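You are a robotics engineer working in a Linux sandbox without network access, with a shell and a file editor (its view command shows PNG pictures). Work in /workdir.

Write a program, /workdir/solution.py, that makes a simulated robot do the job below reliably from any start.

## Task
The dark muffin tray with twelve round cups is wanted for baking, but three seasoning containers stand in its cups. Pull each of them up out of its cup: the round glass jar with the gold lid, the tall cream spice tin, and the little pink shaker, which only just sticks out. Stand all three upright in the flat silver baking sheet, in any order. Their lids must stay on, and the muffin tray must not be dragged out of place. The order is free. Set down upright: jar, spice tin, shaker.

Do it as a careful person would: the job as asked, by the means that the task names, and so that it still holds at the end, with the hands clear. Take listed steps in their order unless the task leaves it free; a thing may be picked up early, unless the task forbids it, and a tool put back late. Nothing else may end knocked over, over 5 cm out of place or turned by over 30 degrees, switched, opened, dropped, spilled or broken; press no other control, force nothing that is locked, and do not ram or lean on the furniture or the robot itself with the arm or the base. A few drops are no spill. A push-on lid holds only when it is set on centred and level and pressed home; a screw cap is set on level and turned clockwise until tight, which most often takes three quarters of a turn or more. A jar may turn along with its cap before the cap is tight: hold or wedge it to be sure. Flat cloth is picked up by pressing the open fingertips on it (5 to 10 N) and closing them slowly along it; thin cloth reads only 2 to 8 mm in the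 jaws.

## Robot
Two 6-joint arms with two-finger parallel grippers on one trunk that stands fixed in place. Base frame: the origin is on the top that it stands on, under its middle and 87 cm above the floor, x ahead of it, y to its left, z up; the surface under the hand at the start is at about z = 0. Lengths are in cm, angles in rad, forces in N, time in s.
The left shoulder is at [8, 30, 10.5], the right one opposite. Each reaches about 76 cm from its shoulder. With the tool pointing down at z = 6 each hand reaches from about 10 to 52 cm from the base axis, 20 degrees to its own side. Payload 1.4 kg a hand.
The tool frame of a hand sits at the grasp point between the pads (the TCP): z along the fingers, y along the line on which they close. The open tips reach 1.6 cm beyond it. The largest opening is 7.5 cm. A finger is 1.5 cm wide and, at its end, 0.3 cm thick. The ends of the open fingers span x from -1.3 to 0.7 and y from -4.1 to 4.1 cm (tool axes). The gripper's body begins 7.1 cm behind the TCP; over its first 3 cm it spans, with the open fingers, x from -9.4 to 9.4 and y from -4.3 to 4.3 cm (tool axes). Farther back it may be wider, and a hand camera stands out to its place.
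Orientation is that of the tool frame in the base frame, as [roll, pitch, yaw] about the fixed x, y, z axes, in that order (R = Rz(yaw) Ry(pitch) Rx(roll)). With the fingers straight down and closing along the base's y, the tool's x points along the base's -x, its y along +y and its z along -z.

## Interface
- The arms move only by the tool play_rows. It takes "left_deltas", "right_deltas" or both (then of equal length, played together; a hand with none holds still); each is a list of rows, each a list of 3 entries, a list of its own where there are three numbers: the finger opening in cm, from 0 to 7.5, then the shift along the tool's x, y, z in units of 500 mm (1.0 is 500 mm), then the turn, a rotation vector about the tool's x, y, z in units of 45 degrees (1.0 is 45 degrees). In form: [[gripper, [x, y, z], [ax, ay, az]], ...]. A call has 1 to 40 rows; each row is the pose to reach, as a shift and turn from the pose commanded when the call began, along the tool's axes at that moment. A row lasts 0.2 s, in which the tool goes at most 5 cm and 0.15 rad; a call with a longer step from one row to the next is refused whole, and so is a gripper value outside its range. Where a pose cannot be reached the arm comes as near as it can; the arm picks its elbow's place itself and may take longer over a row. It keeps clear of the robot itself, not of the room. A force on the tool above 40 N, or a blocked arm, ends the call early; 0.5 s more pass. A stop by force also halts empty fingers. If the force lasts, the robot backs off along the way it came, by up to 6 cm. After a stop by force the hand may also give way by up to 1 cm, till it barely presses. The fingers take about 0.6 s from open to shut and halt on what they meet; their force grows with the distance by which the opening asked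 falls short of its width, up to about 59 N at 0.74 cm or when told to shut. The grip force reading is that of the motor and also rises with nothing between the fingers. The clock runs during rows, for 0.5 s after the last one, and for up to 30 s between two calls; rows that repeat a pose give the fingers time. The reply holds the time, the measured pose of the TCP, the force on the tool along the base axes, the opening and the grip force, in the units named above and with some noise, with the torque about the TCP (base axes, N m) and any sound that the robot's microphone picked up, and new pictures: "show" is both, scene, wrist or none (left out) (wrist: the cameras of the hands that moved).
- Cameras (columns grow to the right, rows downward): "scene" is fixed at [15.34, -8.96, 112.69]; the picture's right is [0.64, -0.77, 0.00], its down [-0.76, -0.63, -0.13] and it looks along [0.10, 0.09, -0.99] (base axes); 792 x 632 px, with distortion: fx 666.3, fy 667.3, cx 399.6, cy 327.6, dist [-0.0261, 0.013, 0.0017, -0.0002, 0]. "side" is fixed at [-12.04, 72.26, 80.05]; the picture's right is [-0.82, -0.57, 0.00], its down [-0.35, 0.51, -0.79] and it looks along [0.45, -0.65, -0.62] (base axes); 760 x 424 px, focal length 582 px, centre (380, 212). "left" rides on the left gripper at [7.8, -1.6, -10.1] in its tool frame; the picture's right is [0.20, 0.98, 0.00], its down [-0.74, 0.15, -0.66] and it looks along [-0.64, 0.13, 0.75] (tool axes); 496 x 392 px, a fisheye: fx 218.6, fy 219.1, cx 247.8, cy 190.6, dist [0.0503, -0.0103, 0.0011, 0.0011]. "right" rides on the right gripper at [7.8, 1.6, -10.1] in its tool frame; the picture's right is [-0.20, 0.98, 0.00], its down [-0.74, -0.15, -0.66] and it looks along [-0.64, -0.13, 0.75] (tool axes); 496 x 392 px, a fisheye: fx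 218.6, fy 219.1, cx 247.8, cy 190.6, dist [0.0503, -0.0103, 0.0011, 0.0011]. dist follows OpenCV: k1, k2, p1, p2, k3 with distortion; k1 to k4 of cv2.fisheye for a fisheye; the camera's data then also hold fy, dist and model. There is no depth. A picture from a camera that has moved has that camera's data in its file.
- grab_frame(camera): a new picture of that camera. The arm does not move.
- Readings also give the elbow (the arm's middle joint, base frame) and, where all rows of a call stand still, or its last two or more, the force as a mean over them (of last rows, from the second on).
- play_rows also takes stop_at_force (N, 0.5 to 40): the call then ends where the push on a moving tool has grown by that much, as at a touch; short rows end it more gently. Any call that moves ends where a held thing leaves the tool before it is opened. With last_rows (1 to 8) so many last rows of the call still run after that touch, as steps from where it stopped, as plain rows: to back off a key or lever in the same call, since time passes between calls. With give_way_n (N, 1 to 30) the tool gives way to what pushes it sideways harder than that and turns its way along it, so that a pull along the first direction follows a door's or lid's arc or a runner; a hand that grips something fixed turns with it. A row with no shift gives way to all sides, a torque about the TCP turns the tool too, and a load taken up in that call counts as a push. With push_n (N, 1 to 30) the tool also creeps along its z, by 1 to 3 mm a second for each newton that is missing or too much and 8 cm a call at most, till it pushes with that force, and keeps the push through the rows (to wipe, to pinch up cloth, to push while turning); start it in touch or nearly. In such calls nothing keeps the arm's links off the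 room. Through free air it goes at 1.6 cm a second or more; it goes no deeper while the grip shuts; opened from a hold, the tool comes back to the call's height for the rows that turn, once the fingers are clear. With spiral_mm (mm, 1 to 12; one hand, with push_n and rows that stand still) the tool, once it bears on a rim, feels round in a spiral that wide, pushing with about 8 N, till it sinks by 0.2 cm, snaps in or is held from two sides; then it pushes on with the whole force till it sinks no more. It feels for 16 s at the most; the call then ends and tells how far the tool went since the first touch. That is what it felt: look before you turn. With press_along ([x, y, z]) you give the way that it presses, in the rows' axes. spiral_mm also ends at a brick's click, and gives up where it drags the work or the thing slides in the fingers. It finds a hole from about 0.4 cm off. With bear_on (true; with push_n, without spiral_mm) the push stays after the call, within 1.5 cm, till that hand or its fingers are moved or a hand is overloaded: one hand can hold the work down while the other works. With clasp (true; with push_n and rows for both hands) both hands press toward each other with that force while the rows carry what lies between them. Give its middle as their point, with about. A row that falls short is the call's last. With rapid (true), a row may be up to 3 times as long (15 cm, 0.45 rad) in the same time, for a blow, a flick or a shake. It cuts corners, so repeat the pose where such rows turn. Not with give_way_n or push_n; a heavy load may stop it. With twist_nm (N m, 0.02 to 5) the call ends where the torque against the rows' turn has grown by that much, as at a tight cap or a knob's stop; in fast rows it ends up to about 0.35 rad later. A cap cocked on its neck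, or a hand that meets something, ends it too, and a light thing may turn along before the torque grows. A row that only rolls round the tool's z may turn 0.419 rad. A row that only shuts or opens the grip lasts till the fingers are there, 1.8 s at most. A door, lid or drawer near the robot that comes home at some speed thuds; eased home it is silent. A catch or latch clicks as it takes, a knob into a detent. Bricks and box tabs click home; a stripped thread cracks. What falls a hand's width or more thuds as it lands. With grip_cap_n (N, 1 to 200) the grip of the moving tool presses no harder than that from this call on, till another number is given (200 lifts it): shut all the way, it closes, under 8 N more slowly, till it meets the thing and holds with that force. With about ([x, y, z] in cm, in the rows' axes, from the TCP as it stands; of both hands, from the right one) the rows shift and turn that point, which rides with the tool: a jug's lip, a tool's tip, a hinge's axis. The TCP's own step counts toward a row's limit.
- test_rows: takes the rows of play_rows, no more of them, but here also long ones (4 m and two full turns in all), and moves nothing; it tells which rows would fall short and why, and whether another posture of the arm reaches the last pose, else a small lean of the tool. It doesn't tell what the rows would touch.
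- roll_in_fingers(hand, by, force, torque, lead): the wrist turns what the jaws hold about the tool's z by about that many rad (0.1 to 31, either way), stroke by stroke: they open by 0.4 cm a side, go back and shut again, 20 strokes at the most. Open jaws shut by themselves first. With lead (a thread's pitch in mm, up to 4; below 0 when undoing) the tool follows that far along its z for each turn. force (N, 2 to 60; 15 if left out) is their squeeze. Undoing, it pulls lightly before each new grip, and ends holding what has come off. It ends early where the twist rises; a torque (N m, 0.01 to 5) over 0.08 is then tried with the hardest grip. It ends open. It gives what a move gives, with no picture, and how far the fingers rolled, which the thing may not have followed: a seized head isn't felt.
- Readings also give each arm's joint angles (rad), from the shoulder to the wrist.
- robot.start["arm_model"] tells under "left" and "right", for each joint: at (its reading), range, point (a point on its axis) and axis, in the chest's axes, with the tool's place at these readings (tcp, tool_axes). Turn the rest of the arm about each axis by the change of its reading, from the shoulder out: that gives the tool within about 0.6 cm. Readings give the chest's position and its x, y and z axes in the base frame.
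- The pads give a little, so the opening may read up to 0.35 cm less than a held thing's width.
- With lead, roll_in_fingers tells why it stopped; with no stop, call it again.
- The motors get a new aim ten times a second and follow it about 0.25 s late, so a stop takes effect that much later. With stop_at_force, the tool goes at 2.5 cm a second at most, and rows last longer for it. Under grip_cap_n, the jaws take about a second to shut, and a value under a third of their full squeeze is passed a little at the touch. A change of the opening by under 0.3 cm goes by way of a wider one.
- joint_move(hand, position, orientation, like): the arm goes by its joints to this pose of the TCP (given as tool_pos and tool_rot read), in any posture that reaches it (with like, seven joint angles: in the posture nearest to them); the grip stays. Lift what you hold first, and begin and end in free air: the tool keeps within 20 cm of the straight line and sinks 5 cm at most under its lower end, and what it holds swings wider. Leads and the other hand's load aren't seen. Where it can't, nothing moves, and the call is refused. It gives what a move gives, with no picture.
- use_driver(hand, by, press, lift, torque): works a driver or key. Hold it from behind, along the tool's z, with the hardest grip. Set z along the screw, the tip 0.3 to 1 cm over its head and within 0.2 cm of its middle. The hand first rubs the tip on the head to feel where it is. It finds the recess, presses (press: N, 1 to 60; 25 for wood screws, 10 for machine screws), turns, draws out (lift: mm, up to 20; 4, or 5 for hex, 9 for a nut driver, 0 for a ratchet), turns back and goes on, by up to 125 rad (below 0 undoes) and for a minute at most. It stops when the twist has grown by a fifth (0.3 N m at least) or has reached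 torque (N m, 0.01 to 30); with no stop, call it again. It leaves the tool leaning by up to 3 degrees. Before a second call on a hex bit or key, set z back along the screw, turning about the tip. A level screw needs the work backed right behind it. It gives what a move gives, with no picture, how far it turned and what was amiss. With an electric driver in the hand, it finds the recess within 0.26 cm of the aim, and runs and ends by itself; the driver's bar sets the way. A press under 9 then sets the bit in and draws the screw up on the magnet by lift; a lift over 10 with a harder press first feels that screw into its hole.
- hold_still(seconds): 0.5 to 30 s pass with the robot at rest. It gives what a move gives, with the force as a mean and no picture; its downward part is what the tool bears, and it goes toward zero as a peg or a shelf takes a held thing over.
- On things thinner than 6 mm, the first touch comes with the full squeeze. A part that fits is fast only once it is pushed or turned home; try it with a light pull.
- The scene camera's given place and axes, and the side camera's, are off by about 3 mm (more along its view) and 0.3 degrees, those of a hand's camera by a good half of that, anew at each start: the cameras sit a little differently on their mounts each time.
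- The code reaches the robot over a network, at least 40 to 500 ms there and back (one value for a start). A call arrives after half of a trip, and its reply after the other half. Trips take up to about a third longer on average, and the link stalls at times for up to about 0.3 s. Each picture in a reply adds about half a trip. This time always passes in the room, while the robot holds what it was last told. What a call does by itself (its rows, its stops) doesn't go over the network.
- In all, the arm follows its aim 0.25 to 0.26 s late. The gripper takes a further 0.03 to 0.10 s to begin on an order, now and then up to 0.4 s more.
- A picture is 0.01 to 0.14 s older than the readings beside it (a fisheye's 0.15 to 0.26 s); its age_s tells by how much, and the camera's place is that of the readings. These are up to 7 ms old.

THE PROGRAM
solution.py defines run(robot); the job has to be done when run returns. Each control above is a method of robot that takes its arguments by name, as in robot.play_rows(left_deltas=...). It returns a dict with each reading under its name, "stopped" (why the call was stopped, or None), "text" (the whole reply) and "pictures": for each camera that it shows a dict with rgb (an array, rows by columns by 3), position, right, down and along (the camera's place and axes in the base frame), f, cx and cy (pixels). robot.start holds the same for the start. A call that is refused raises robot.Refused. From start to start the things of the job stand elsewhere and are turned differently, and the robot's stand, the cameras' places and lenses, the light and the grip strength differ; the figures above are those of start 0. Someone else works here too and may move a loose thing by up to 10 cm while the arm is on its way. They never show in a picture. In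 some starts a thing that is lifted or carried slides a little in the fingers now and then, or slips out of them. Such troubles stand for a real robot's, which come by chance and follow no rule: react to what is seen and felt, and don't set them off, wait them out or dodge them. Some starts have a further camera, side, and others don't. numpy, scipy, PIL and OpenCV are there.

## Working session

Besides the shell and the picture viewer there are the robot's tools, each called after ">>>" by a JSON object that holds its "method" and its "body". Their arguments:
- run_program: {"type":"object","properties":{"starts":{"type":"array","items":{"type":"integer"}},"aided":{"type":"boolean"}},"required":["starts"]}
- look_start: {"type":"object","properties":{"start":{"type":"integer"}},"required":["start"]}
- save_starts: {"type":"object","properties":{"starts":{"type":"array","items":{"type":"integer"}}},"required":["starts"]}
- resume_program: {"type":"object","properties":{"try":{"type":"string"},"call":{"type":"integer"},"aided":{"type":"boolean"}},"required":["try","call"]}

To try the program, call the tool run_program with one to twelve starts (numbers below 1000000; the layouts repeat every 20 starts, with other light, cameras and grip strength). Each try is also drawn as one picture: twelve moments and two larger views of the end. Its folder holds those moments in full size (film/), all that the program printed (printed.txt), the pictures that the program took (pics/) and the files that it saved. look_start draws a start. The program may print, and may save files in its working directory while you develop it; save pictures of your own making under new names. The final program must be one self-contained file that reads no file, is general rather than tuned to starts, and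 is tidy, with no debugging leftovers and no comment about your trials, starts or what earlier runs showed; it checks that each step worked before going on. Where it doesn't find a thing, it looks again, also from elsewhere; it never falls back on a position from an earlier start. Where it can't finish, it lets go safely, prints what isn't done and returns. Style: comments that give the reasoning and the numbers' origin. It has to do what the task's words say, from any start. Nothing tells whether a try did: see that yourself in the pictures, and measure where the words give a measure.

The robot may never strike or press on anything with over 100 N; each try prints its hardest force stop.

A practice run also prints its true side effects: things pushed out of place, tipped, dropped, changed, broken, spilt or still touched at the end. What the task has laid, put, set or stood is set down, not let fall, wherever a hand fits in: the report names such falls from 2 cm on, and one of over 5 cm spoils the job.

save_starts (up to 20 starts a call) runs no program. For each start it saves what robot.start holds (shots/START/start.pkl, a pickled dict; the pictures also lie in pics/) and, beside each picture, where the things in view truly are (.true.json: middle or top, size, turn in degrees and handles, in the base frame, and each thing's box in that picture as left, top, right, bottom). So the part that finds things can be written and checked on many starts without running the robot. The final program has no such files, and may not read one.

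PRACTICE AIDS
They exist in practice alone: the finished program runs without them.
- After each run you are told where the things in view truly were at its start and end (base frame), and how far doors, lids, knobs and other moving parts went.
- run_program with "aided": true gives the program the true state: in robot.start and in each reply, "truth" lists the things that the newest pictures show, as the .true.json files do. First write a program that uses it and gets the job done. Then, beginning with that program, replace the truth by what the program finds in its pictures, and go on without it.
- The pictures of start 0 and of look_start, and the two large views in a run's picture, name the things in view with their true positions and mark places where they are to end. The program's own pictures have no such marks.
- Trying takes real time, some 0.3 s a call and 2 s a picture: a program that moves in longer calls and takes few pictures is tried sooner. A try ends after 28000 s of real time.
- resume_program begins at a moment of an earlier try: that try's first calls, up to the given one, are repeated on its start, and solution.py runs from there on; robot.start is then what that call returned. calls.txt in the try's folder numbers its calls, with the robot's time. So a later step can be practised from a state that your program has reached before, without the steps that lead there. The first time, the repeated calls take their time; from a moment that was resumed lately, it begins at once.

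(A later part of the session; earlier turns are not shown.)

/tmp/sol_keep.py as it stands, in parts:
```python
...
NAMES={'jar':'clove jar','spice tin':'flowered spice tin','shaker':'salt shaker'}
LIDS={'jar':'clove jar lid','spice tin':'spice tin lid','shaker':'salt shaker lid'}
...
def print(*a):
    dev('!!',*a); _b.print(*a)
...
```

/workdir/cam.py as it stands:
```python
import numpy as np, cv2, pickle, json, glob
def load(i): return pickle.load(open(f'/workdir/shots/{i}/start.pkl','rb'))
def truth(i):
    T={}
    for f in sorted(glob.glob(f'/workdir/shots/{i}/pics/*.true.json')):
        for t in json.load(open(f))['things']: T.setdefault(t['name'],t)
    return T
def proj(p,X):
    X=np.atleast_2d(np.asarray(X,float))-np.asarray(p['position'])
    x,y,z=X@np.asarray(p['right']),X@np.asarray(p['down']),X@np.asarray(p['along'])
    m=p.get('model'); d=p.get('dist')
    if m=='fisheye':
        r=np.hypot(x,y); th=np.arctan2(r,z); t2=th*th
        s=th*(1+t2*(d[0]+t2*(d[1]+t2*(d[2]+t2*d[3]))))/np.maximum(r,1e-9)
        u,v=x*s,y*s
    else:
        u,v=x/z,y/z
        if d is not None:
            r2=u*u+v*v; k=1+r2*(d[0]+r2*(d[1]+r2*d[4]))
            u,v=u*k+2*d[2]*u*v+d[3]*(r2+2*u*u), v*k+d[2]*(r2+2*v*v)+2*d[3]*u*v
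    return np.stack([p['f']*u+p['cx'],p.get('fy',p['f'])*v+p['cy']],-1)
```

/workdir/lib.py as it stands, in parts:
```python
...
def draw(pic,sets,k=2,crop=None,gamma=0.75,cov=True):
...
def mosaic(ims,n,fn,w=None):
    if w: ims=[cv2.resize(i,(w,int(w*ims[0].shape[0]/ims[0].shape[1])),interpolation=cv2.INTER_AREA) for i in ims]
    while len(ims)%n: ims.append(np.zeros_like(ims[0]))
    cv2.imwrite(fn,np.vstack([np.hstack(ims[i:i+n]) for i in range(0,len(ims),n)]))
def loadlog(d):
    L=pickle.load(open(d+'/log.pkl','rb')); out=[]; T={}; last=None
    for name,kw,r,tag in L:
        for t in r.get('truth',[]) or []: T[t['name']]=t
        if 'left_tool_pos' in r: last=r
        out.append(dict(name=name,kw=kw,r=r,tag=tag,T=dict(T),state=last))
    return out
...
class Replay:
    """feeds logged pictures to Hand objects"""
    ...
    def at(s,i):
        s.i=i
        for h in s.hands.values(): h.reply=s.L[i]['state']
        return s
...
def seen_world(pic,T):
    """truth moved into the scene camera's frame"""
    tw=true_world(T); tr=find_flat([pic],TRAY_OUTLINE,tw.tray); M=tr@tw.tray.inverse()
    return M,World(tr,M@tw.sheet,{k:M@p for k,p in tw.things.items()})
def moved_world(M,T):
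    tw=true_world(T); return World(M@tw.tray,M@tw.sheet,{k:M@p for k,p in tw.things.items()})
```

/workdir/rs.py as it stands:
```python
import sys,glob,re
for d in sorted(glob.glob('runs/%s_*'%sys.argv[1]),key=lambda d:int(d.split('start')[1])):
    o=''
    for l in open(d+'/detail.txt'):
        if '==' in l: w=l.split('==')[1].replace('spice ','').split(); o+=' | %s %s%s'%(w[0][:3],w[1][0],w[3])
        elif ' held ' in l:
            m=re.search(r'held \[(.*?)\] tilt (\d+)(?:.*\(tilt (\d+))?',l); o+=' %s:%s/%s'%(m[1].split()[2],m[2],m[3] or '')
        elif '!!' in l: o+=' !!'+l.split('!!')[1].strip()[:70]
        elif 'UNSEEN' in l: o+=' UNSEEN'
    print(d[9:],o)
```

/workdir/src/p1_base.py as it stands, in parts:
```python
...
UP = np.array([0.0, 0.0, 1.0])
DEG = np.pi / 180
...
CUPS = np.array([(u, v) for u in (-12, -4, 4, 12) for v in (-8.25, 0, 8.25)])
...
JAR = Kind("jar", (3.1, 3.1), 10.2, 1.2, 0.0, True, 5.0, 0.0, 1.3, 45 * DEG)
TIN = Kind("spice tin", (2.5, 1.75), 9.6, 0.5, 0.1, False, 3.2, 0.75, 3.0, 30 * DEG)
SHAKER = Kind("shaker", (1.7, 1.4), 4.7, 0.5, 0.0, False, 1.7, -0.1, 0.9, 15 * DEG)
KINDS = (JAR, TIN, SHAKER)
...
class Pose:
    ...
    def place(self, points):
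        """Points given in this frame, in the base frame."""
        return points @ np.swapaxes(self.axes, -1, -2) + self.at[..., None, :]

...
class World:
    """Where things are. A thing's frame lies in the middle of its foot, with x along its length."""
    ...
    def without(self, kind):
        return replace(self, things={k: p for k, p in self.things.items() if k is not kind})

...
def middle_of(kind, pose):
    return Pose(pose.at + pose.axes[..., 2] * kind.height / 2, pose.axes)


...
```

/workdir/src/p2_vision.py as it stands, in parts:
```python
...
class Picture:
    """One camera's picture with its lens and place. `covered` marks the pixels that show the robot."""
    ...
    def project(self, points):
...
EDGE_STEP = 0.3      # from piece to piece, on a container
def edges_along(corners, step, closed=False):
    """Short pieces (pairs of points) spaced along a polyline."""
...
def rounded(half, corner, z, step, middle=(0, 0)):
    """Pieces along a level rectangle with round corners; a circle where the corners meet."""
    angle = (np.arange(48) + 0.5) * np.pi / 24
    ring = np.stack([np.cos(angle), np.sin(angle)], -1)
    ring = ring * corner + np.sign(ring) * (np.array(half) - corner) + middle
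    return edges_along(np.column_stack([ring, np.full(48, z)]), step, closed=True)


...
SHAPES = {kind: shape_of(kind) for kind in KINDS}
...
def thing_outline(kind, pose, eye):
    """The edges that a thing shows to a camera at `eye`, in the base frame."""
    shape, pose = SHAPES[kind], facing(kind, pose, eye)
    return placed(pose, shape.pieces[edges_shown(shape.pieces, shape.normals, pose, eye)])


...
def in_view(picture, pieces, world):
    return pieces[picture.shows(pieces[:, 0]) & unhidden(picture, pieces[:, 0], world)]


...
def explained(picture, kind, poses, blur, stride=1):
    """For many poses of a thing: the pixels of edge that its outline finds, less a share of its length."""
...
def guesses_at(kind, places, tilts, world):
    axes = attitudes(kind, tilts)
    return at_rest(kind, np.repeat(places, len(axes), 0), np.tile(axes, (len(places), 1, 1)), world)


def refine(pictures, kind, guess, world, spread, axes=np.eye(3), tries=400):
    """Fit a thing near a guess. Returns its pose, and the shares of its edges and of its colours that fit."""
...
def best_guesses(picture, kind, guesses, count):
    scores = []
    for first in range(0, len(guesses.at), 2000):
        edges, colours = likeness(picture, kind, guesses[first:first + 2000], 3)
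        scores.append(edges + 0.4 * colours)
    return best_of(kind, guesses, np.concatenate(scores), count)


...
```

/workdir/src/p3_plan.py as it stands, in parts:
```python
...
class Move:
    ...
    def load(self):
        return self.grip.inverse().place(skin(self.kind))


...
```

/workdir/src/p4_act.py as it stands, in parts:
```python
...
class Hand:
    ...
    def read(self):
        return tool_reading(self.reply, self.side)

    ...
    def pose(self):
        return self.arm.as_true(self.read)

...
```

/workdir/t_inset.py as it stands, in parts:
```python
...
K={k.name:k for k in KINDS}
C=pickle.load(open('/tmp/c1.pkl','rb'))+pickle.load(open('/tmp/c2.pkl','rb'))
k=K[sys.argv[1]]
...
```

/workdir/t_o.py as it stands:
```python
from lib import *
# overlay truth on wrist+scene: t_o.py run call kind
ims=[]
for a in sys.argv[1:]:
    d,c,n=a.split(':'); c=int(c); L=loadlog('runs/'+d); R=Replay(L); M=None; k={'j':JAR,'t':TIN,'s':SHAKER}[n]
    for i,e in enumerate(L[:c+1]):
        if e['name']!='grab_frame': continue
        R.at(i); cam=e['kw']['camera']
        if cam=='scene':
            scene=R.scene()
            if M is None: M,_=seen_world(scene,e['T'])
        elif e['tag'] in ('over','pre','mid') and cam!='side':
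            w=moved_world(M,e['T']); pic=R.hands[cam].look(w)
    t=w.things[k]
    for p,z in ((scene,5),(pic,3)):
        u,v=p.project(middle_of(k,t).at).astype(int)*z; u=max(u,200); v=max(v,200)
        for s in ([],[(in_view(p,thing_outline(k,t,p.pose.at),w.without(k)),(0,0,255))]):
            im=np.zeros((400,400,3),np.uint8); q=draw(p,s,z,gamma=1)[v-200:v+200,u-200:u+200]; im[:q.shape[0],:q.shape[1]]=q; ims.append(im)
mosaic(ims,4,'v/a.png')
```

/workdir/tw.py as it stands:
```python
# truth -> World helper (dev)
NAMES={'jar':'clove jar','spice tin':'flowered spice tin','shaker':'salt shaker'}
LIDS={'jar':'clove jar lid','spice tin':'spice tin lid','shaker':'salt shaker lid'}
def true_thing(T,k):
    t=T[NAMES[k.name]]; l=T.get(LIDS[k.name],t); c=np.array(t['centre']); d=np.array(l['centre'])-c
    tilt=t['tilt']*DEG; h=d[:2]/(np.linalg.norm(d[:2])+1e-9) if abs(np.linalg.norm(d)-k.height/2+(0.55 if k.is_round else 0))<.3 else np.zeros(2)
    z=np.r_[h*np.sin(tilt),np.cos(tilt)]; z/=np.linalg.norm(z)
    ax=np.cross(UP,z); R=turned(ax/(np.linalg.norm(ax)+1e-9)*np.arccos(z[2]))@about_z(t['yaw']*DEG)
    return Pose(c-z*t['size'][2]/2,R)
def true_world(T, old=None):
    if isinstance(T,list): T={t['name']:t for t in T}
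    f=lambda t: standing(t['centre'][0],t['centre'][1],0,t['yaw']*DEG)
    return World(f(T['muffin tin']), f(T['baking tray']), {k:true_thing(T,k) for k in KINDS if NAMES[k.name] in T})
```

```bash
cd /workdir && sed -i "s/elif ' held ' in l:/elif ' held [' in l:/" rs.py && python3 rs.py 016 | tail -3; cat > t_s.py <<'EOF'
from lib import *
# scene crops round a thing's true place: t_s.py run:call:kind ...
ims=[]
for a in sys.argv[1:]:
    d,c,n=a.split(':'); c=int(c); L=loadlog('runs/'+d); R=Replay(L); k={'j':JAR,'t':TIN,'s':SHAKER}[n]
    scene=R.at(c).scene(); M,w=seen_world(R.at(3).scene(),L[3]['T']); w=moved_world(M,L[c]['T']); t=w.things[k]; p=scene; z=4
    u,v=p.project(middle_of(k,t).at).astype(int)*z; u=max(u,200); v=max(v,200)
    for s in ([],[(in_view(p,thing_outline(k,t,p.pose.at),w.without(k)),(0,0,255))]):
        im=np.zeros((400,400,3),np.uint8); q=draw(p,s,z,gamma=1)[v-200:v+200,u-200:u+200]; im[:q.shape[0],:q.shape[1]]=q; ims.append(im)
    q,s,c=refine([p],k,t,w,(0.3, 0.3, 0.05, 0.02, 0.02, 0.12)); print(a,'%.2f %.2f'%(s,c),np.round(q.at-t.at,1))
mosaic(ims,4,'v/a.png')
EOF
grep -E "survey  |==|!!|thing|FAILED|held" runs/016_start110/detail.txt | cut -c1-130 | head -70; python3 t_s.py 016_start102:66:j 016_start104:37:j 016_start104:74:j 016_start108:108:j 015_start1:96:j 016_start110:167:j
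```

```text
start108  | jar l44 5.2:2/2 7.8:1/0 7.8:1/0 7.8:1/0 !!Trouble: the left hand was stopped: stopped in row 6 (left hand): the  UNSEEN | jar l24 !!Trouble: the jar is not where it was. UNSEEN | jar l24 !!Trouble: the jar is not where it was. UNSEEN | jar l24 !!Trouble: the jar is not where it was. UNSEEN | jar l24 !!Trouble: the jar is not where it was. UNSEEN | tin r40 4.:1/0 4.2:0/0 4.3:1/0 4.3:4/0 4.4:4/0 | sha l14 2.7:0/0 2.9:0/1 2.9:1/1 2.9:1/1 !!Not done: the jar does not stand on the baking sheet.
start109  | jar r40 5.:3/0 5.:3/0 4.8:6/0 4.7:7/0 4.7:7/0 4.9:0/2 5.:1/2 | sha r15 2.7:1/0 2.8:0/0 2.8:1/1 2.8:1/1 | tin l39 3.8:0/0 3.6:1/0 3.6:1/1 3.5:1/0
start110  | tin l29 !!Trouble: the jaws closed to 0.0 cm on the spice tin. | sha l15 3.2:2/0 3.5:0/2 3.5:1/4 3.5:1/4 | jar l37 4.8:2/2 4.8:2/2 4.8:1/2 4.8:1/2 4.9:0/2 4.9:1/3 4.9:0/2 | jar l36 !!Trouble: the jaws closed to 0.0 cm on the jar. | jar l38 5.6:92/89 5.6:92/89 5.8:51/50 5.6:6/5 5.7:4/3 | jar l53 !!Trouble: the jaws closed to 0.0 cm on the jar. | jar l54 !!Trouble: the jaws closed to 0.0 cm on the jar. | tin r43 3.8:87/88 3.6:1/1 3.6:0/0 !!Not done: the jar does not stand on the baking sheet. !!Not done: the spice tin does not stand on the baking sheet.
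  3 survey    jar  [22.3 13.8  3. ] tilt 1 TRUE d[-0.  -0.1 -0. ] ang 1 (tilt 2)
  3 survey    spice tin  [38.2  6.2  3. ] tilt 0 TRUE d[-0.8  0.3  0. ] ang 0 (tilt 0)
  3 survey    shaker  [30.6 21.9  0.4] tilt 0 TRUE d[0. 0. 0.] ang 0 (tilt 0)
  8 over   == spice tin left lean 29 w 3.5 
 13 pre    thing 0.59 1.00 TRUE d[-0.8  0.3 -0. ] ang 1 (tilt 0)
 15 mid    thing 0.59 0.94 TRUE d[-0.8  0.2  0.1] ang 1 (tilt 0)
 18 grip   !! Trouble: the jaws closed to 0.0 cm on the spice tin.
 23 survey    jar  [23.1 13.2  3. ] tilt 2 TRUE d[-0.  -0.1 -0. ] ang 0 (tilt 2)
 23 survey    spice tin  [40.2  5.6  4.3] tilt 72 TRUE d[ 0.1 -0.   0.6] ang 16 (tilt 88)
 23 survey    shaker  [32.  20.9  0.4] tilt 0 TRUE d[0.1 0.  0. ] ang 0 (tilt 0)
 23 survey == shaker left lean 15 w 2.8 
 26 pre    thing 0.75 0.78 TRUE d[0. 0. 0.] ang 0 (tilt 0)
 28 mid    thing 0.81 0.78 TRUE d[0.  0.  0.1] ang 0 (tilt 0)
 33 lift   held [-0.5  0.2  3.2] tilt 2 TRUE d[0.2 0.  0.1] ang 2 (tilt 0)
 35 carry  held [-0.5  0.2  3.5] tilt 0 TRUE d[0.1 0.1 0.1] ang 3 (tilt 2)
 37 carry  held [-0.5  0.1  3.5] tilt 1 TRUE d[0.  0.4 0.1] ang 3 (tilt 4)
 44 down   held [-0.5  0.1  3.5] tilt 1 TRUE d[0.1 0.5 0.1] ang 3 (tilt 4)
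 48 survey    jar  [23.  13.1  3. ] tilt 3 TRUE d[-0.  -0.1 -0. ] ang 0 (tilt 2)
 48 survey    spice tin  [40.2  5.6  4.3] tilt 72 TRUE d[ 0.1 -0.   0.6] ang 16 (tilt 88)
 48 survey    shaker  [33.6 45.5  0.4] tilt 0 TRUE d[-0.   0.1 -0. ] ang 0 (tilt 0)
 48 survey == jar left lean 37 w 6.2 
 51 pre    thing 0.63 0.68 TRUE d[-0.  -0.  -0.1] ang 0 (tilt 2)
 53 mid    thing 0.66 0.69 TRUE d[ 0.1 -0.  -0.1] ang 1 (tilt 2)
 58 lift   held [0.1 0.1 4.8] tilt 2 TRUE d[-0.1 -0.1  0. ] ang 0 (tilt 2)
 60 carry  held [0.2 0.1 4.8] tilt 2 TRUE d[0.  0.1 0.1] ang 1 (tilt 2)
 62 carry  held [0.1 0.1 4.8] tilt 1 TRUE d[0.  0.1 0. ] ang 2 (tilt 2)
 64 carry  held [0.1 0.1 4.8] tilt 1 TRUE d[-0.   0.2  0.1] ang 2 (tilt 2)
 66 carry  held [0.4 0.  4.9] tilt 0 TRUE d[-0.1  0.3  0.2] ang 2 (tilt 2)
 68 carry  held [0.4 0.  4.9] tilt 1 TRUE d[-0.2  0.4  0.3] ang 2 (tilt 3)
 75 down   held [0.4 0.1 4.9] tilt 0 TRUE d[-0.1  0.3  0.3] ang 2 (tilt 2)
 79 survey    jar  [45.  58.4  1.7] tilt 33 TRUE d[1.3 2.3 0.4] ang 33 (tilt 0)
 79 survey    spice tin  [40.3  5.6  4.3] tilt 72 TRUE d[ 0.1 -0.   0.6] ang 16 (tilt 88)
 79 survey    shaker  [33.6 45.5  0.4] tilt 0 TRUE d[-0.1  0.  -0. ] ang 0 (tilt 0)
 79 survey == jar left lean 36 w 6.2 
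 82 pre    thing 0.43 0.70 TRUE d[1.2 2.2 0.5] ang 33 (tilt 0)
 84 mid    thing 0.42 0.70 TRUE d[1.3 2.3 0.3] ang 34 (tilt 0)
 87 grip   !! Trouble: the jaws closed to 0.0 cm on the jar.
 91 survey    jar  [42.8 38.7  5.8] tilt 96 TRUE d[-0.6 -1.2  1.8] ang 6 (tilt 89)
 91 survey    spice tin  [40.3  5.6  4.3] tilt 72 TRUE d[ 0.1 -0.   0.6] ang 16 (tilt 88)
 91 survey    shaker  [33.6 45.5  0.4] tilt 0 TRUE d[-0.  0. -0.] ang 0 (tilt 0)
 91 survey == jar left lean 38 w 6.2 
 94 pre    look FAILED
 94 pre    thing 0.48 0.94 TRUE d[-0.4 -0.8  1.3] ang 5 (tilt 89)
 96 mid    thing 0.50 0.94 TRUE d[-0.3 -0.4  1. ] ang 3 (tilt 89)
101 lift   held [-0.9  0.7  5.6] tilt 92 TRUE d[0.1 0.1 0.2] ang 2 (tilt 89)
103 lift   held [-0.8  0.6  5.6] tilt 92 TRUE d[0.  0.1 0.2] ang 2 (tilt 89)
105 carry  held [-0.8  0.6  5.8] tilt 51 TRUE d[0.1 0.2 0.2] ang 1 (tilt 50)
107 carry  held [-1.   0.6  5.6] tilt 6 TRUE d[0.5 0.6 0.3] ang 1 (tilt 5)
115 down   held [-0.9  0.7  5.7] tilt 4 TRUE d[0.4 0.7 0.1] ang 0 (tilt 3)
119 survey    jar  [42.7 60.3  1.8] tilt 34 TRUE d[0.9 2.4 0.5] ang 34 (tilt 0)
119 survey    spice tin  [40.3  5.6  4.3] tilt 72 TRUE d[ 0.1 -0.   0.6] ang 16 (tilt 88)
119 survey    shaker  [33.6 45.5  0.4] tilt 0 TRUE d[-0.1  0.  -0. ] ang 0 (tilt 0)
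119 survey == jar left lean 53 w 6.2 
122 pre    thing 0.40 0.86 TRUE d[1.  2.4 0.1] ang 36 (tilt 0)
124 mid    thing 0.40 0.94 TRUE d[1.  2.5 0.2] ang 34 (tilt 0)
127 grip   !! Trouble: the jaws closed to 0.0 cm on the jar.
131 survey    jar  [51.1 62.8  1.9] tilt 37 TRUE d[1.6 2.7 0.4] ang 37 (tilt 0)
131 survey    spice tin  [40.3  5.6  4.3] tilt 72 TRUE d[ 0.1 -0.   0.6] ang 16 (tilt 88)
131 survey    shaker  [33.6 45.5  0.4] tilt 1 TRUE d[-0.   0.1 -0. ] ang 1 (tilt 0)
131 survey == jar left lean 54 w 6.2 
134 pre    thing 0.41 0.70 TRUE d[1.5 2.4 0.4] ang 35 (tilt 0)
136 mid    thing 0.36 0.82 TRUE d[1.5 2.4 0.2] ang 34 (tilt 0)
139 grip   !! Trouble: the jaws closed to 0.0 cm on the jar.
143 survey    jar  [57.8 63.   2.7] tilt 37 TRUE d[1.2 1.7 1.2] ang 37 (tilt 0)
143 survey    spice tin  [40.3  5.6  4.3] tilt 72 TRUE d[ 0.1 -0.   0.6] ang 16 (tilt 88)
143 survey    shaker  [33.6 45.5  0.4] tilt 1 TRUE d[-0.  0. -0.] ang 1 (tilt 0)
143 survey == spice tin right lean 43 w 5.0 interim
146 pre    thing 0.54 0.68 TRUE d[-0.2 -0.5  0. ] ang 7 (tilt 88)
148 mid    thing 0.68 0.79 TRUE d[0.1 0.  0. ] ang 1 (tilt 88)
153 lift   held [0.1 1.1 3.8] tilt 87 TRUE d[-0.1  0.   0.2] ang 1 (tilt 88)
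016_start102:66:j 0.59 0.33 [ 0.3 -0.2  0. ]
016_start104:37:j 0.56 0.72 [ 0.  -0.2 -0. ]
016_start104:74:j 0.74 0.78 [ 0.  -0.1 -0. ]
016_start108:108:j 0.64 1.00 [-0.1 -0.2 -0. ]
015_start1:96:j 0.64 0.84 [-0.1 -0.2 -0. ]
016_start110:167:j 0.62 0.66 [ 0.1 -0.  -0. ]
```

View /workdir/v/a.png

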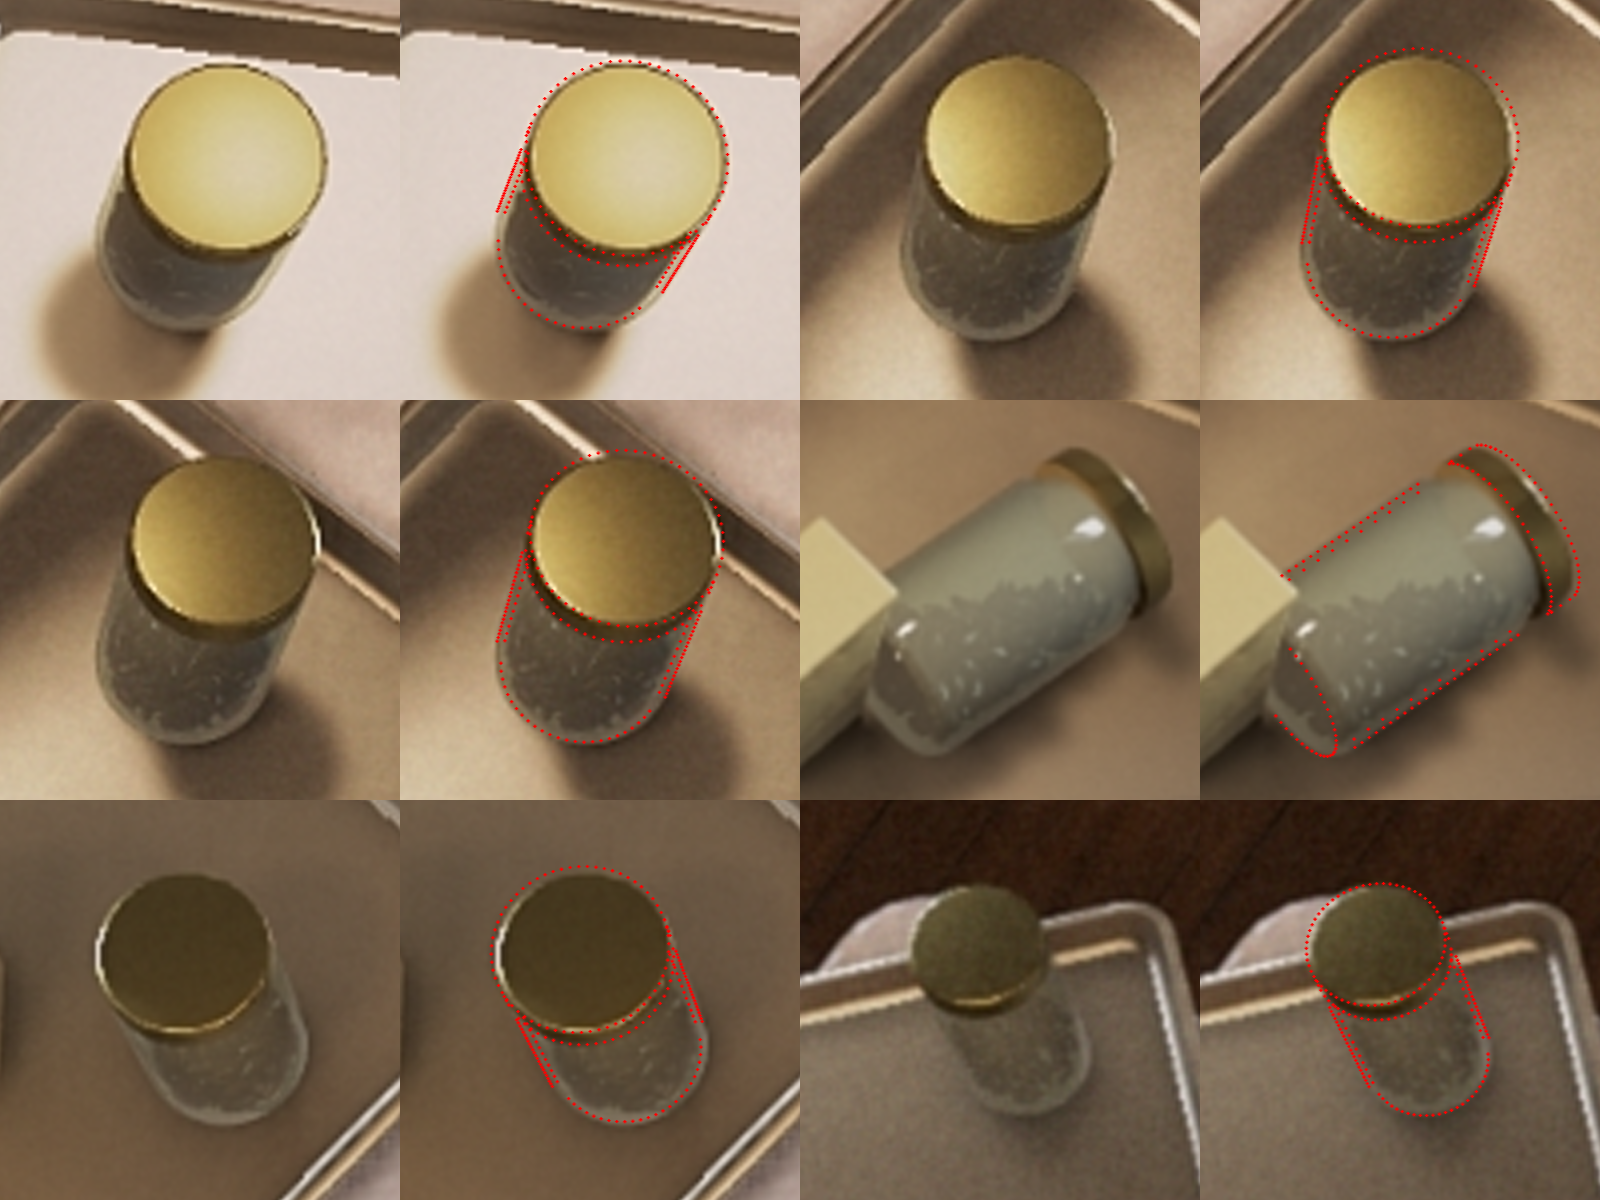

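```bash
cd /workdir && sed -n 1,30p runs/016_start110/detail.txt | cut -c1-150; python3 t_s.py 016_start110:3:t 016_start110:3:j 016_start110:23:t 016_start110:91:j; python3 - <<'EOF'
from lib import *
for n,t in truth(0).items(): print(n,t.get('size'),t.get('centre'))
EOF
```

```text
  1 survey l t7 [10.9 57.7 23. ] err [ 0.04  0.11 -0.05] 0.2 F [1.0, 0.7, 1.3] op 7.5 g 0.0  
  2 survey r t14 [ 10.8 -57.4  22.9] err [-0.    0.13 -0.08] 0.3 F [1.1, -2.7, 2.6] op 7.5 g 0.1  
  3 survey tray [30.6  9.9] sheet [41.8 53.7] 43
  3 survey    jar  [22.3 13.8  3. ] tilt 1 TRUE d[-0.  -0.1 -0. ] ang 1 (tilt 2)
  3 survey    spice tin  [38.2  6.2  3. ] tilt 0 TRUE d[-0.8  0.3  0. ] ang 0 (tilt 0)
  3 survey    shaker  [30.6 21.9  0.4] tilt 0 TRUE d[0. 0. 0.] ang 0 (tilt 0)
  4 over   l t23 [26.2 13.5 23.1] err [ 0.11 -0.09  0.12] 0.3 F [-0.3, 0.9, -2.9] op 7.5 g 0.0  
  5 over   look 0.89 [-0.28  0.47  0.99] [-1.4 -5.1 -2.6]
  6 over   l t30 [10.6 57.4 23.1] err [-0.25 -0.15  0.07] 0.4 F [-1.2, -2.9, -2.5] op 7.5 g 0.1  
  7 over   r t38 [23.  -3.  23.5] err [ 0.18 -0.18  0.46] 0.5 F [0.4, -1.2, -3.4] op 7.5 g 0.1  
  8 over   look 0.92 [ 0.83  0.01 -0.36] [-1.3  0.  -1.6]
  8 over   == spice tin left lean 29 w 3.5 
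  9 over   r t56 [ 11.  -57.5  22.9] err [ 0.18  0.04 -0.07] 0.6 F [-0.8, 1.7, -2.5] op 7.5 g 0.1  
 10 pre    l t65 [38.5 15.4 16.1] err [0.04 0.03 0.04] 0.5 F [-3.6, 1.3, -2.2] op 6.5 g 0.1  
 11 pre    l t66 [37.9 12.3 15.9] err [-0.17  0.07  0.12] 0.4 F [-2.0, 0.6, 0.0] op 6.5 g 0.1  
 13 pre    look 0.93 [0.53 0.54 0.07] [-0.7 -0.2  0.3]
 13 pre    thing 0.59 1.00 TRUE d[-0.8  0.3 -0. ] ang 1 (tilt 0)
 14 mid    l t70 [38.  10.  11.8] err [-0.09  0.03  0.08] 0.9 F [-0.2, 0.5, 0.4] op 6.5 g 0.0  
 15 mid    look 0.88 [-0.12  0.1   0.  ] [ 0.1 -0.  -0. ]
 15 mid    thing 0.59 0.94 TRUE d[-0.8  0.2  0.1] ang 1 (tilt 0)
 16 in     l t73 [38.3  7.8  8. ] err [0.12 0.   0.12] 0.4 F [2.0, 1.4, 3.9] op 6.5 g 0.1  
 17 in     l t75 [38.4  7.7  6.9] err [ 0.2   0.34 -0.16] 1.1 F [-0.1, 1.0, 2.9] op 6.5 g 0.1  
 18 grip   l t77 [37.9  8.   6.7] err [-0.5   0.33 -0.11] 1.9 F [-2.3, 4.1, -0.2] op 0.0 g 41.4  
 18 grip   !! Trouble: the jaws closed to 0.0 cm on the spice tin.
 19 back   l t79 [38.1  7.6  6.7] err [ 0.17 -0.41 -0.05] 1.2 F [-0.1, 0.7, 1.2] op 6.5 g 0.0  
 20 back   l t82 [38.1 12.2 15.4] err [ 0.08 -0.04 -0.13] 0.1 F [0.1, -1.3, -1.4] op 6.5 g 0.1  
 21 survey l t91 [12.9 56.6 22.3] err [-0.06 -0.24 -0.4 ] 1.0 F [0.2, -1.9, -2.6] op 6.5 g 0.0  
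 22 survey l t92 [11.  57.5 22.9] err [ 0.13 -0.03 -0.11] 0.1 F [0.2, -0.5, -2.2] op 6.5 g 0.1  
 23 survey tray [31.2  8.8] sheet [41.8 53.7] 43
 23 survey    jar  [23.1 13.2  3. ] tilt 2 TRUE d[-0.  -0.1 -0. ] ang 0 (tilt 2)
016_start110:3:t 0.71 1.00 [0.  0.1 0. ]
016_start110:3:j 0.83 1.00 [-0.  -0.1  0. ]
016_start110:23:t 0.61 1.00 [ 0.  0. -0.]
016_start110:91:j 0.58 0.89 [-0.1 -0.3 -0. ]
clove jar [6.2, 6.2, 9.7] [21.8, -13.1, 7.9]
baking sheet [35.5, 23.5] None
flowered spice tin [5.0, 3.5, 9.1] [38.3, -21.1, 7.5]
salt shaker [3.4, 2.8, 4.2] [30.0, -5.1, 2.5]
spice tin lid [5.2, 3.7, 0.5] [38.3, -21.1, 12.4]
baking tray [39.0, 27.0, 1.8] [39.0, 28.7, 0.9]
muffin tin [35.0, 26.5, 3.3] [30.0, -17.1, 1.6]
clove jar lid [6.2, 6.2, 1.2] [22.0, -13.1, 12.4]
salt shaker lid [3.4, 2.8, 0.5] [30.0, -5.1, 4.9]
```

View /workdir/v/a.png

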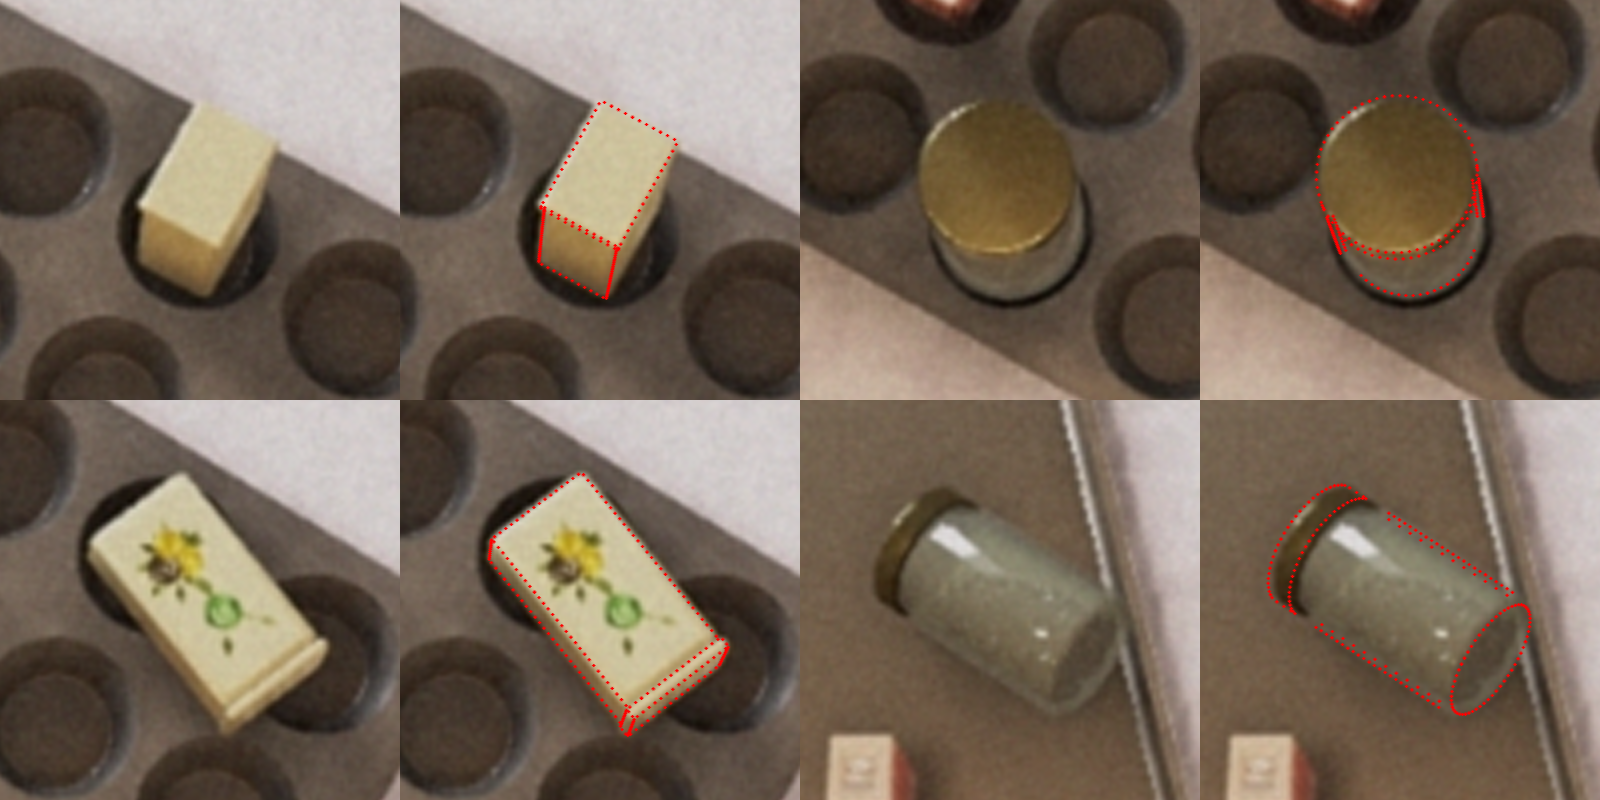

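```bash
cd /workdir && sed -n 14,50p runs/016_start108/detail.txt | cut -c1-170; python3 - <<'EOF'
from lib import *
np.set_printoptions(suppress=True,linewidth=200)
L=loadlog('runs/016_start110'); R=Replay(L); pic=R.at(3).scene(); M,w=seen_world(pic,L[3]['T']); t=w.things[TIN]; w=w.without(TIN)
cups = guesses_at(TIN, w.tray.place(np.column_stack([CUPS, np.zeros(len(CUPS))])), (0,), w)
for g in best_guesses(pic,TIN,cups,6):
    p,s,c=refine([pic],TIN,g,w,(0.3, 0.3, 0.05, 0.02, 0.02, 0.12)); print(np.round(g.at-t.at,1),'%d'%((g.yaw-t.yaw)/DEG),'->',np.round(p.at-t.at,1),'%d'%((p.yaw-t.yaw)/DEG),'%.2f %.2f'%(s,c),'expl %d'%explained(pic,TIN,p[None],0.8)[0])
L=loadlog('runs/016_start108')
for i in range(16,30):
    e=L[i]; t=e['T']['clove jar']; print(i,e['name'],e['tag'],t['centre'],t['tilt'],e['r'].get('heard'),e['r'].get('clock'))
EOF
```

```text
 10 pre    l t67 [30.1 -0.9 15. ] err [ 0.28  0.32 -0.15] 0.3 F [-0.2, 0.6, 1.7] op 7.5 g 0.0  
 12 pre    look 0.84 [ 0.17 -0.05 -0.07] [ 0.4 -0.  -0. ]
 12 pre    thing 0.65 0.94 TRUE d[ 0.1 -0.  -0.2] ang 0 (tilt 2)
 13 mid    l t72 [31.8 -3.5 11.8] err [-0.07  0.11 -0.07] 0.4 F [-1.3, 3.4, -1.0] op 7.5 g 0.0  
 14 mid    look 0.84 [ 0.07  0.04 -0.03] [0.2 0.  0. ]
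 14 mid    thing 0.72 1.00 TRUE d[ 0.   0.  -0.1] ang 1 (tilt 2)
 15 in     l t75 [33.8 -5.8  8.7] err [-0.11 -0.07 -0.05] 0.5 F [-2.8, 3.8, -0.1] op 7.5 g 0.1  
 16 in     l t76 [34.4 -6.2  8.1] err [0.02 0.07 0.07] 0.4 F [-2.3, 2.1, -0.4] op 7.5 g 0.0  
 17 grip   l t78 [34.5 -6.2  8.2] err [ 0.13 -0.04  0.11] 0.3 F [-3.1, 2.3, -1.1] op 6.11 g 53.8  
 18 lift   l t80 [34.4 -6.1 10.2] err [-0.16  0.14 -0.51] 0.9 F [0.1, -0.7, -3.9] op 6.11 g 53.8  
 19 lift   held [-0.  -0.1  5.2] tilt 2 TRUE d[0.1 0.1 0.1] ang 0 (tilt 2)
 20 carry  l t84 [33.5  1.1 11. ] err [-0.06 -0.14  0.13] 0.6 F [0.2, -0.9, 0.0] op 6.01 g 53.5  
 21 carry  held [ 0.3 -0.3  7.8] tilt 1 TRUE d[ 0.2  0.1 -0. ] ang 0 (tilt 0)
 22 lift   l t86 [33.4  1.2 13.2] err [-0.12  0.08 -0.33] 0.3 F [1.8, -2.2, -2.7] op 6.01 g 54.0  
 23 lift   held [ 0.3 -0.4  7.8] tilt 1 TRUE d[0.2 0.2 0. ] ang 0 (tilt 0)
 24 carry  l t89 [35.   8.  13.6] err [0.15 0.05 0.16] 0.3 F [0.3, -2.2, -1.4] op 6.01 g 54.5  
 25 carry  held [ 0.3 -0.3  7.8] tilt 1 TRUE d[ 0.3  0.3 -0.1] ang 0 (tilt 0)
 26 carry  l t92 [36.4 15.7 12.8] err [ 0.13 -0.32  0.2 ] 0.8 F [-1.5, 1.4, -1.3] op 0.0 g 41.4 stopped in row 6 (left hand): the held thing left the tool; the commanded 
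 26 carry  !! Trouble: the left hand was stopped: stopped in row 6 (left hand): the held thing left the tool; the commanded pose is now the measured one.
 27 back   l t95 [36.3 15.6 12.8] err [-0.03 -0.14  0.06] 0.3 F [-0.2, 0.5, 0.4] op 7.5 g 0.0  
 28 back   l t98 [29.9 18.2 19.9] err [ 0.07  0.   -0.1 ] 0.4 F [1.6, 0.9, -2.8] op 7.5 g 0.0  
 29 survey l t104 [10.5 57.5 23. ] err [-0.41 -0.06 -0.04] 0.7 F [1.1, -1.5, -2.6] op 7.5 g 0.0  
 30 survey tray [ 42.5 -10.3] sheet [41.8 31.6] 0
 30 survey    jar UNSEEN [34.6  8.2  5.8] tilt 1 TRUE d[-0.  -7.6  6.6] ang 72 (tilt 72)
 30 survey    spice tin  [ 51.  -14.1   3. ] tilt 0 TRUE d[ 0.1  0.2 -0. ] ang 0 (tilt 0)
 30 survey    shaker  [42.5  1.8  0.4] tilt 0 TRUE d[-0.   0.1  0. ] ang 0 (tilt 0)
 31 survey tray [ 42.5 -10.3] sheet [41.8 31.6] 0
 31 survey    jar  [44.  20.2  4.1] tilt 58 TRUE d[ 9.3 -0.   2.5] ang 130 (tilt 72)
 31 survey    spice tin  [ 51.  -14.1   3. ] tilt 0 TRUE d[ 0.1  0.2 -0. ] ang 0 (tilt 0)
 31 survey    shaker  [42.5  1.8  0.4] tilt 0 TRUE d[-0.   0.1  0. ] ang 0 (tilt 0)
 31 survey == jar left lean 24 w 6.2 
 32 pre    l t130 [40.  13.7 15.8] err [-0.26 -0.23  0.03] 0.7 F [1.6, -0.5, 1.9] op 7.5 g 0.0  
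 34 pre    look 0.94 [-0.13 -0.17  0.22] [-0.4 -0.1  0.2]
 34 pre    thing 0.20 0.55 TRUE d[ 8.7 -1.   2.7] ang 134 (tilt 72)
 34 pre    !! Trouble: the jar is not where it was.
 35 survey l t141 [10.9 57.6 23.2] err [ 0.04 -0.03  0.21] 0.4 F [0.6, -0.4, 0.7] op 7.5 g 0.0  
 36 survey tray [ 42.5 -10.3] sheet [41.8 31.6] 0
[-0.  -0.   0.1] 179 -> [-0.   0.1  0.1] 180 0.71 1.00 expl 68
[-0.  -0.   0.1] 284 -> [-0.8  0.3  0. ] 271 0.75 1.00 expl 22
[-16.6   8.    0.1] 314 -> [-16.6   8.    0.1] 314 0.00 1.00 expl -31
[-0.  -0.   0.1] 254 -> [-0.8  0.5  0. ] 270 0.74 1.00 expl 21
[-16.6   8.    0.1] 284 -> [-16.6   8.    0.1] 284 0.00 1.00 expl -19
[-16.6   8.    0.1] 179 -> [-16.6   8.    0.1] 179 0.00 1.00 expl -43
16 play_rows in [34.5, -6.0, 7.9] 3 None 76.2
17 play_rows grip [34.5, -6.0, 7.9] 2 None 78.4
18 play_rows lift [34.4, -5.8, 9.8] 3 None 80.3
19 grab_frame lift [34.4, -5.8, 9.8] 3 None None
20 play_rows carry [33.0, 1.5, 8.1] 1 None 83.6
21 grab_frame carry [33.0, 1.5, 8.1] 1 None None
22 play_rows lift [32.9, 1.7, 10.2] 1 None 86.2
23 grab_frame lift [32.9, 1.6, 10.2] 1 None None
24 play_rows carry [34.5, 8.3, 10.7] 1 None 89.0
25 grab_frame carry [34.5, 8.3, 10.7] 1 None None
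26 play_rows carry [34.8, 15.9, 4.2] 73 None 92.2
27 play_rows back [34.8, 15.9, 4.2] 73 None 94.6
28 play_rows back [34.8, 15.9, 4.2] 73 None 97.6
29 play_rows survey [34.8, 15.9, 4.2] 73 None 103.6
```

```bash
cd /workdir
cat > mk_scene.py <<'EOF'
from lib import *
# dataset of scene pictures with the arms parked: one pickle per run
os.makedirs('ds',exist_ok=True)
for d in sys.argv[1:]:
    if not os.path.exists(d+'/log.pkl') or os.path.exists('ds/'+d[5:]+'.pkl'): continue
    L=loadlog(d)
    if not L[0]['T']: continue
    R=Replay(L); M=None; out=[]; last=None
    for i,e in enumerate(L):
        if e['name']!='grab_frame' or e['kw']['camera']!='scene': continue
        R.at(i)
        if any(abs(h.read.at[1])<45 or h.read.at[0]>25 for h in R.hands.values()): continue
        if not all(NAMES[k.name] in e['T'] for k in KINDS): continue
        pic=R.scene()
        if M is None: M,_=seen_world(pic,e['T'])
        w=moved_world(M,e['T']); key=np.concatenate([p.at for p in w.things.values()])
        if last is not None and np.abs(key-last).max()<.3: continue
        last=key; seen={t['name'] for t in e['r'].get('truth',[])}
        out.append(dict(name=d[5:]+':%d'%i,data=e['r']['pictures']['scene'],covered=cv2.imencode('.png',pic.covered)[1],tray=w.tray,sheet=w.sheet,things={k.name:p for k,p in w.things.items()},seen=[k.name for k in KINDS if NAMES[k.name] in seen],lids={k.name:e['T'].get(LIDS[k.name]) for k in KINDS}))
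    pickle.dump(out,open('ds/'+d[5:]+'.pkl','wb')); print(d,len(out),flush=True)
EOF
cat >> lib.py <<'EOF'
KN={k.name:k for k in KINDS}
def scenes(pattern='*',part=None):
    fs=sorted(glob.glob('/workdir/ds/%s.pkl'%pattern))
    for f in (fs if part is None else fs[part::2]):
        first=None
        for c in pickle.load(open(f,'rb')):
            p=dict(c['data']); p['rgb']=cv2.imdecode(p['rgb'],1); pic=Picture(p); pic.covered=cv2.imdecode(c['covered'],0)
            pic.earlier=first; first=first or pic
            yield c['name'],pic,World(c['tray'],c['sheet'],{KN[n]:q for n,q in c['things'].items()}),[KN[n] for n in c['seen']]
def perr(k,p,t):
    """distance, tilt error, yaw error"""
    if not p: return 99,99,99
    x=0 if k.is_round else np.arccos(min(1,abs(p.axes[:,0]@t.axes[:,0])))/DEG
    return np.linalg.norm(middle_of(k,p).at-middle_of(k,t).at),np.arccos(np.clip(p.axes[:,2]@t.axes[:,2],-1,1))/DEG,x
EOF
export OMP_NUM_THREADS=1; D=(runs/*); (python3 mk_scene.py $(ls -d runs/* | awk 'NR%2') > /tmp/g1 2>&1 & python3 mk_scene.py $(ls -d runs/* | awk 'NR%2==0') > /tmp/g2 2>&1; wait); cat /tmp/g1 /tmp/g2 | tr '\n' ' '
```

```text
runs/003_start0 4 runs/004_start10 4 runs/004_start13 4 runs/004_start3 4 runs/004_start5 4 runs/004_start7 4 runs/004_start9 4 runs/005_start4 3 runs/007_start16 4 runs/007_start18 4 runs/007_start2 5 runs/007_start5 4 runs/009_start25 1 runs/010_start19 1 runs/010_start22 1 runs/010_start4 1 runs/011_start19 4 runs/011_start24 4 runs/011_start4 4 runs/011_start64 4 runs/014_start15 1 runs/014_start4 1 runs/015_start1 4 runs/016_start102 4 runs/016_start104 5 runs/016_start106 4 runs/016_start108 4 runs/016_start110 9 runs/004_start1 4 runs/004_start11 4 runs/004_start2 4 runs/004_start4 4 runs/004_start6 4 runs/004_start8 4 runs/005_start14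 4 runs/007_start15 4 runs/007_start17 4 runs/007_start19 4 runs/007_start4 4 runs/008_start0 1 runs/009_start24 1 runs/010_start2 1 runs/010_start39 1 runs/010_start44 1 runs/011_start2 4 runs/011_start39 4 runs/011_start44 4 runs/014_start0 1 runs/014_start3 1 runs/014_start5 1 runs/016_start100 4 runs/016_start103 4 runs/016_start105 4 runs/016_start107 4 runs/016_start109 4 
```

```bash
cd /workdir && cat > t_par.py <<'EOF'
from lib import *
np.set_printoptions(suppress=True,linewidth=200,precision=2)
k=JAR
def jar(P,step=EDGE_STEP):
    lidr,top,seam,body,inner,foot,footz,ang=P
    for r, z, facing in ((lidr, top, 1), (lidr, seam, 0), (foot, footz, -1)):
        pieces = rounded((r, r), r, z, step)
        outward = pieces[:, 0] * (1, 1, 0) / r
        yield pieces, np.stack([outward, outward * (not facing) + UP * facing], 1)
    for r, bottom, t in ((body, 0.6, seam - 1.1), (inner, 0.6, seam - 1.1), (lidr, seam, top)):
        for angle in (-ang * DEG, ang * DEG):
            pieces = edges_along([(r * np.cos(angle), r * np.sin(angle), z) for z in (bottom, t)], step if r != inner else 2 * step)
            yield pieces, np.zeros(pieces.shape)
base=SHAPES[k]
if sys.argv[1]=='scene': C=[([pic],w) for n,pic,w,seen in scenes() if k in seen][::4]
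else:
    C=[([pic],World(tray,sheet,{KN[q]:p for q,p in th.items()})) for name,n,scene,pic,tray,sheet,th in pickle.load(open('/tmp/c1.pkl','rb'))+pickle.load(open('/tmp/c2.pkl','rb')) if n=='jar']
def ev(P):
    parts=list(jar(P)); SHAPES[k]=replace(base,pieces=np.concatenate([p for p,_ in parts]),normals=np.concatenate([n for _,n in parts]))
    E=[];D=[]
    for pics,w in C:
        t=w.things[k]; p,s,c=refine(pics,k,t,w,(0.15,0.15,0.05,0.01,0.01,0.01),tries=60); E.append(explained(pics[0],k,p[None],0.8)[0]); D.append(p.at-t.at)
    return np.mean(E),np.percentile(E,10)
P=np.array([3.1,10.2,9.0,3.1,2.85,2.85,.05,82]); print(len(C),ev(P),flush=True)
for j,vals in ((0,(2.95,3.0,3.05,3.15)),(1,(10.0,10.1,10.3)),(2,(8.9,9.1)),(3,(3.0,3.05,3.15)),(4,(2.7,2.78,2.92)),(5,(2.7,2.95,3.05)),(6,(.25,.5)),(7,(75,88))):
    o=''
    for v in vals:
        Q=P.copy(); Q[j]=v; o+=' %.2f: %.0f/%.0f'%(v,*ev(Q))
    print(j,o,flush=True)
EOF
export OMP_NUM_THREADS=1; (python3 t_par.py scene > /tmp/g1 2>&1 & python3 t_par.py wrist > /tmp/g2 2>&1; wait); cat /tmp/g1 /tmp/g2
```

```text
46 (np.float64(131.89299973455564), np.float64(91.89380248844807))
0  2.95: 140/89 3.00: 140/92 3.05: 137/92 3.15: 123/88
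1  10.00: 134/93 10.10: 133/92 10.30: 131/92
2  8.90: 132/92 9.10: 132/92
3  3.00: 133/91 3.05: 133/91 3.15: 130/91
4  2.70: 130/91 2.78: 131/92 2.92: 133/92
5  2.70: 128/92 2.95: 132/91 3.05: 132/89
6  0.25: 132/92 0.50: 132/92
7  75.00: 133/92 88.00: 131/91
20 (np.float64(190.82041502130605), np.float64(126.77754306890527))
0  2.95: 201/130 3.00: 200/127 3.05: 198/131 3.15: 182/120
1  10.00: 187/138 10.10: 198/136 10.30: 168/112
2  8.90: 187/126 9.10: 179/120
3  3.00: 183/116 3.05: 190/124 3.15: 183/125
4  2.70: 183/123 2.78: 188/126 2.92: 195/131
5  2.70: 190/129 2.95: 187/123 3.05: 182/117
6  0.25: 195/133 0.50: 166/127
7  75.00: 195/130 88.00: 187/119
```

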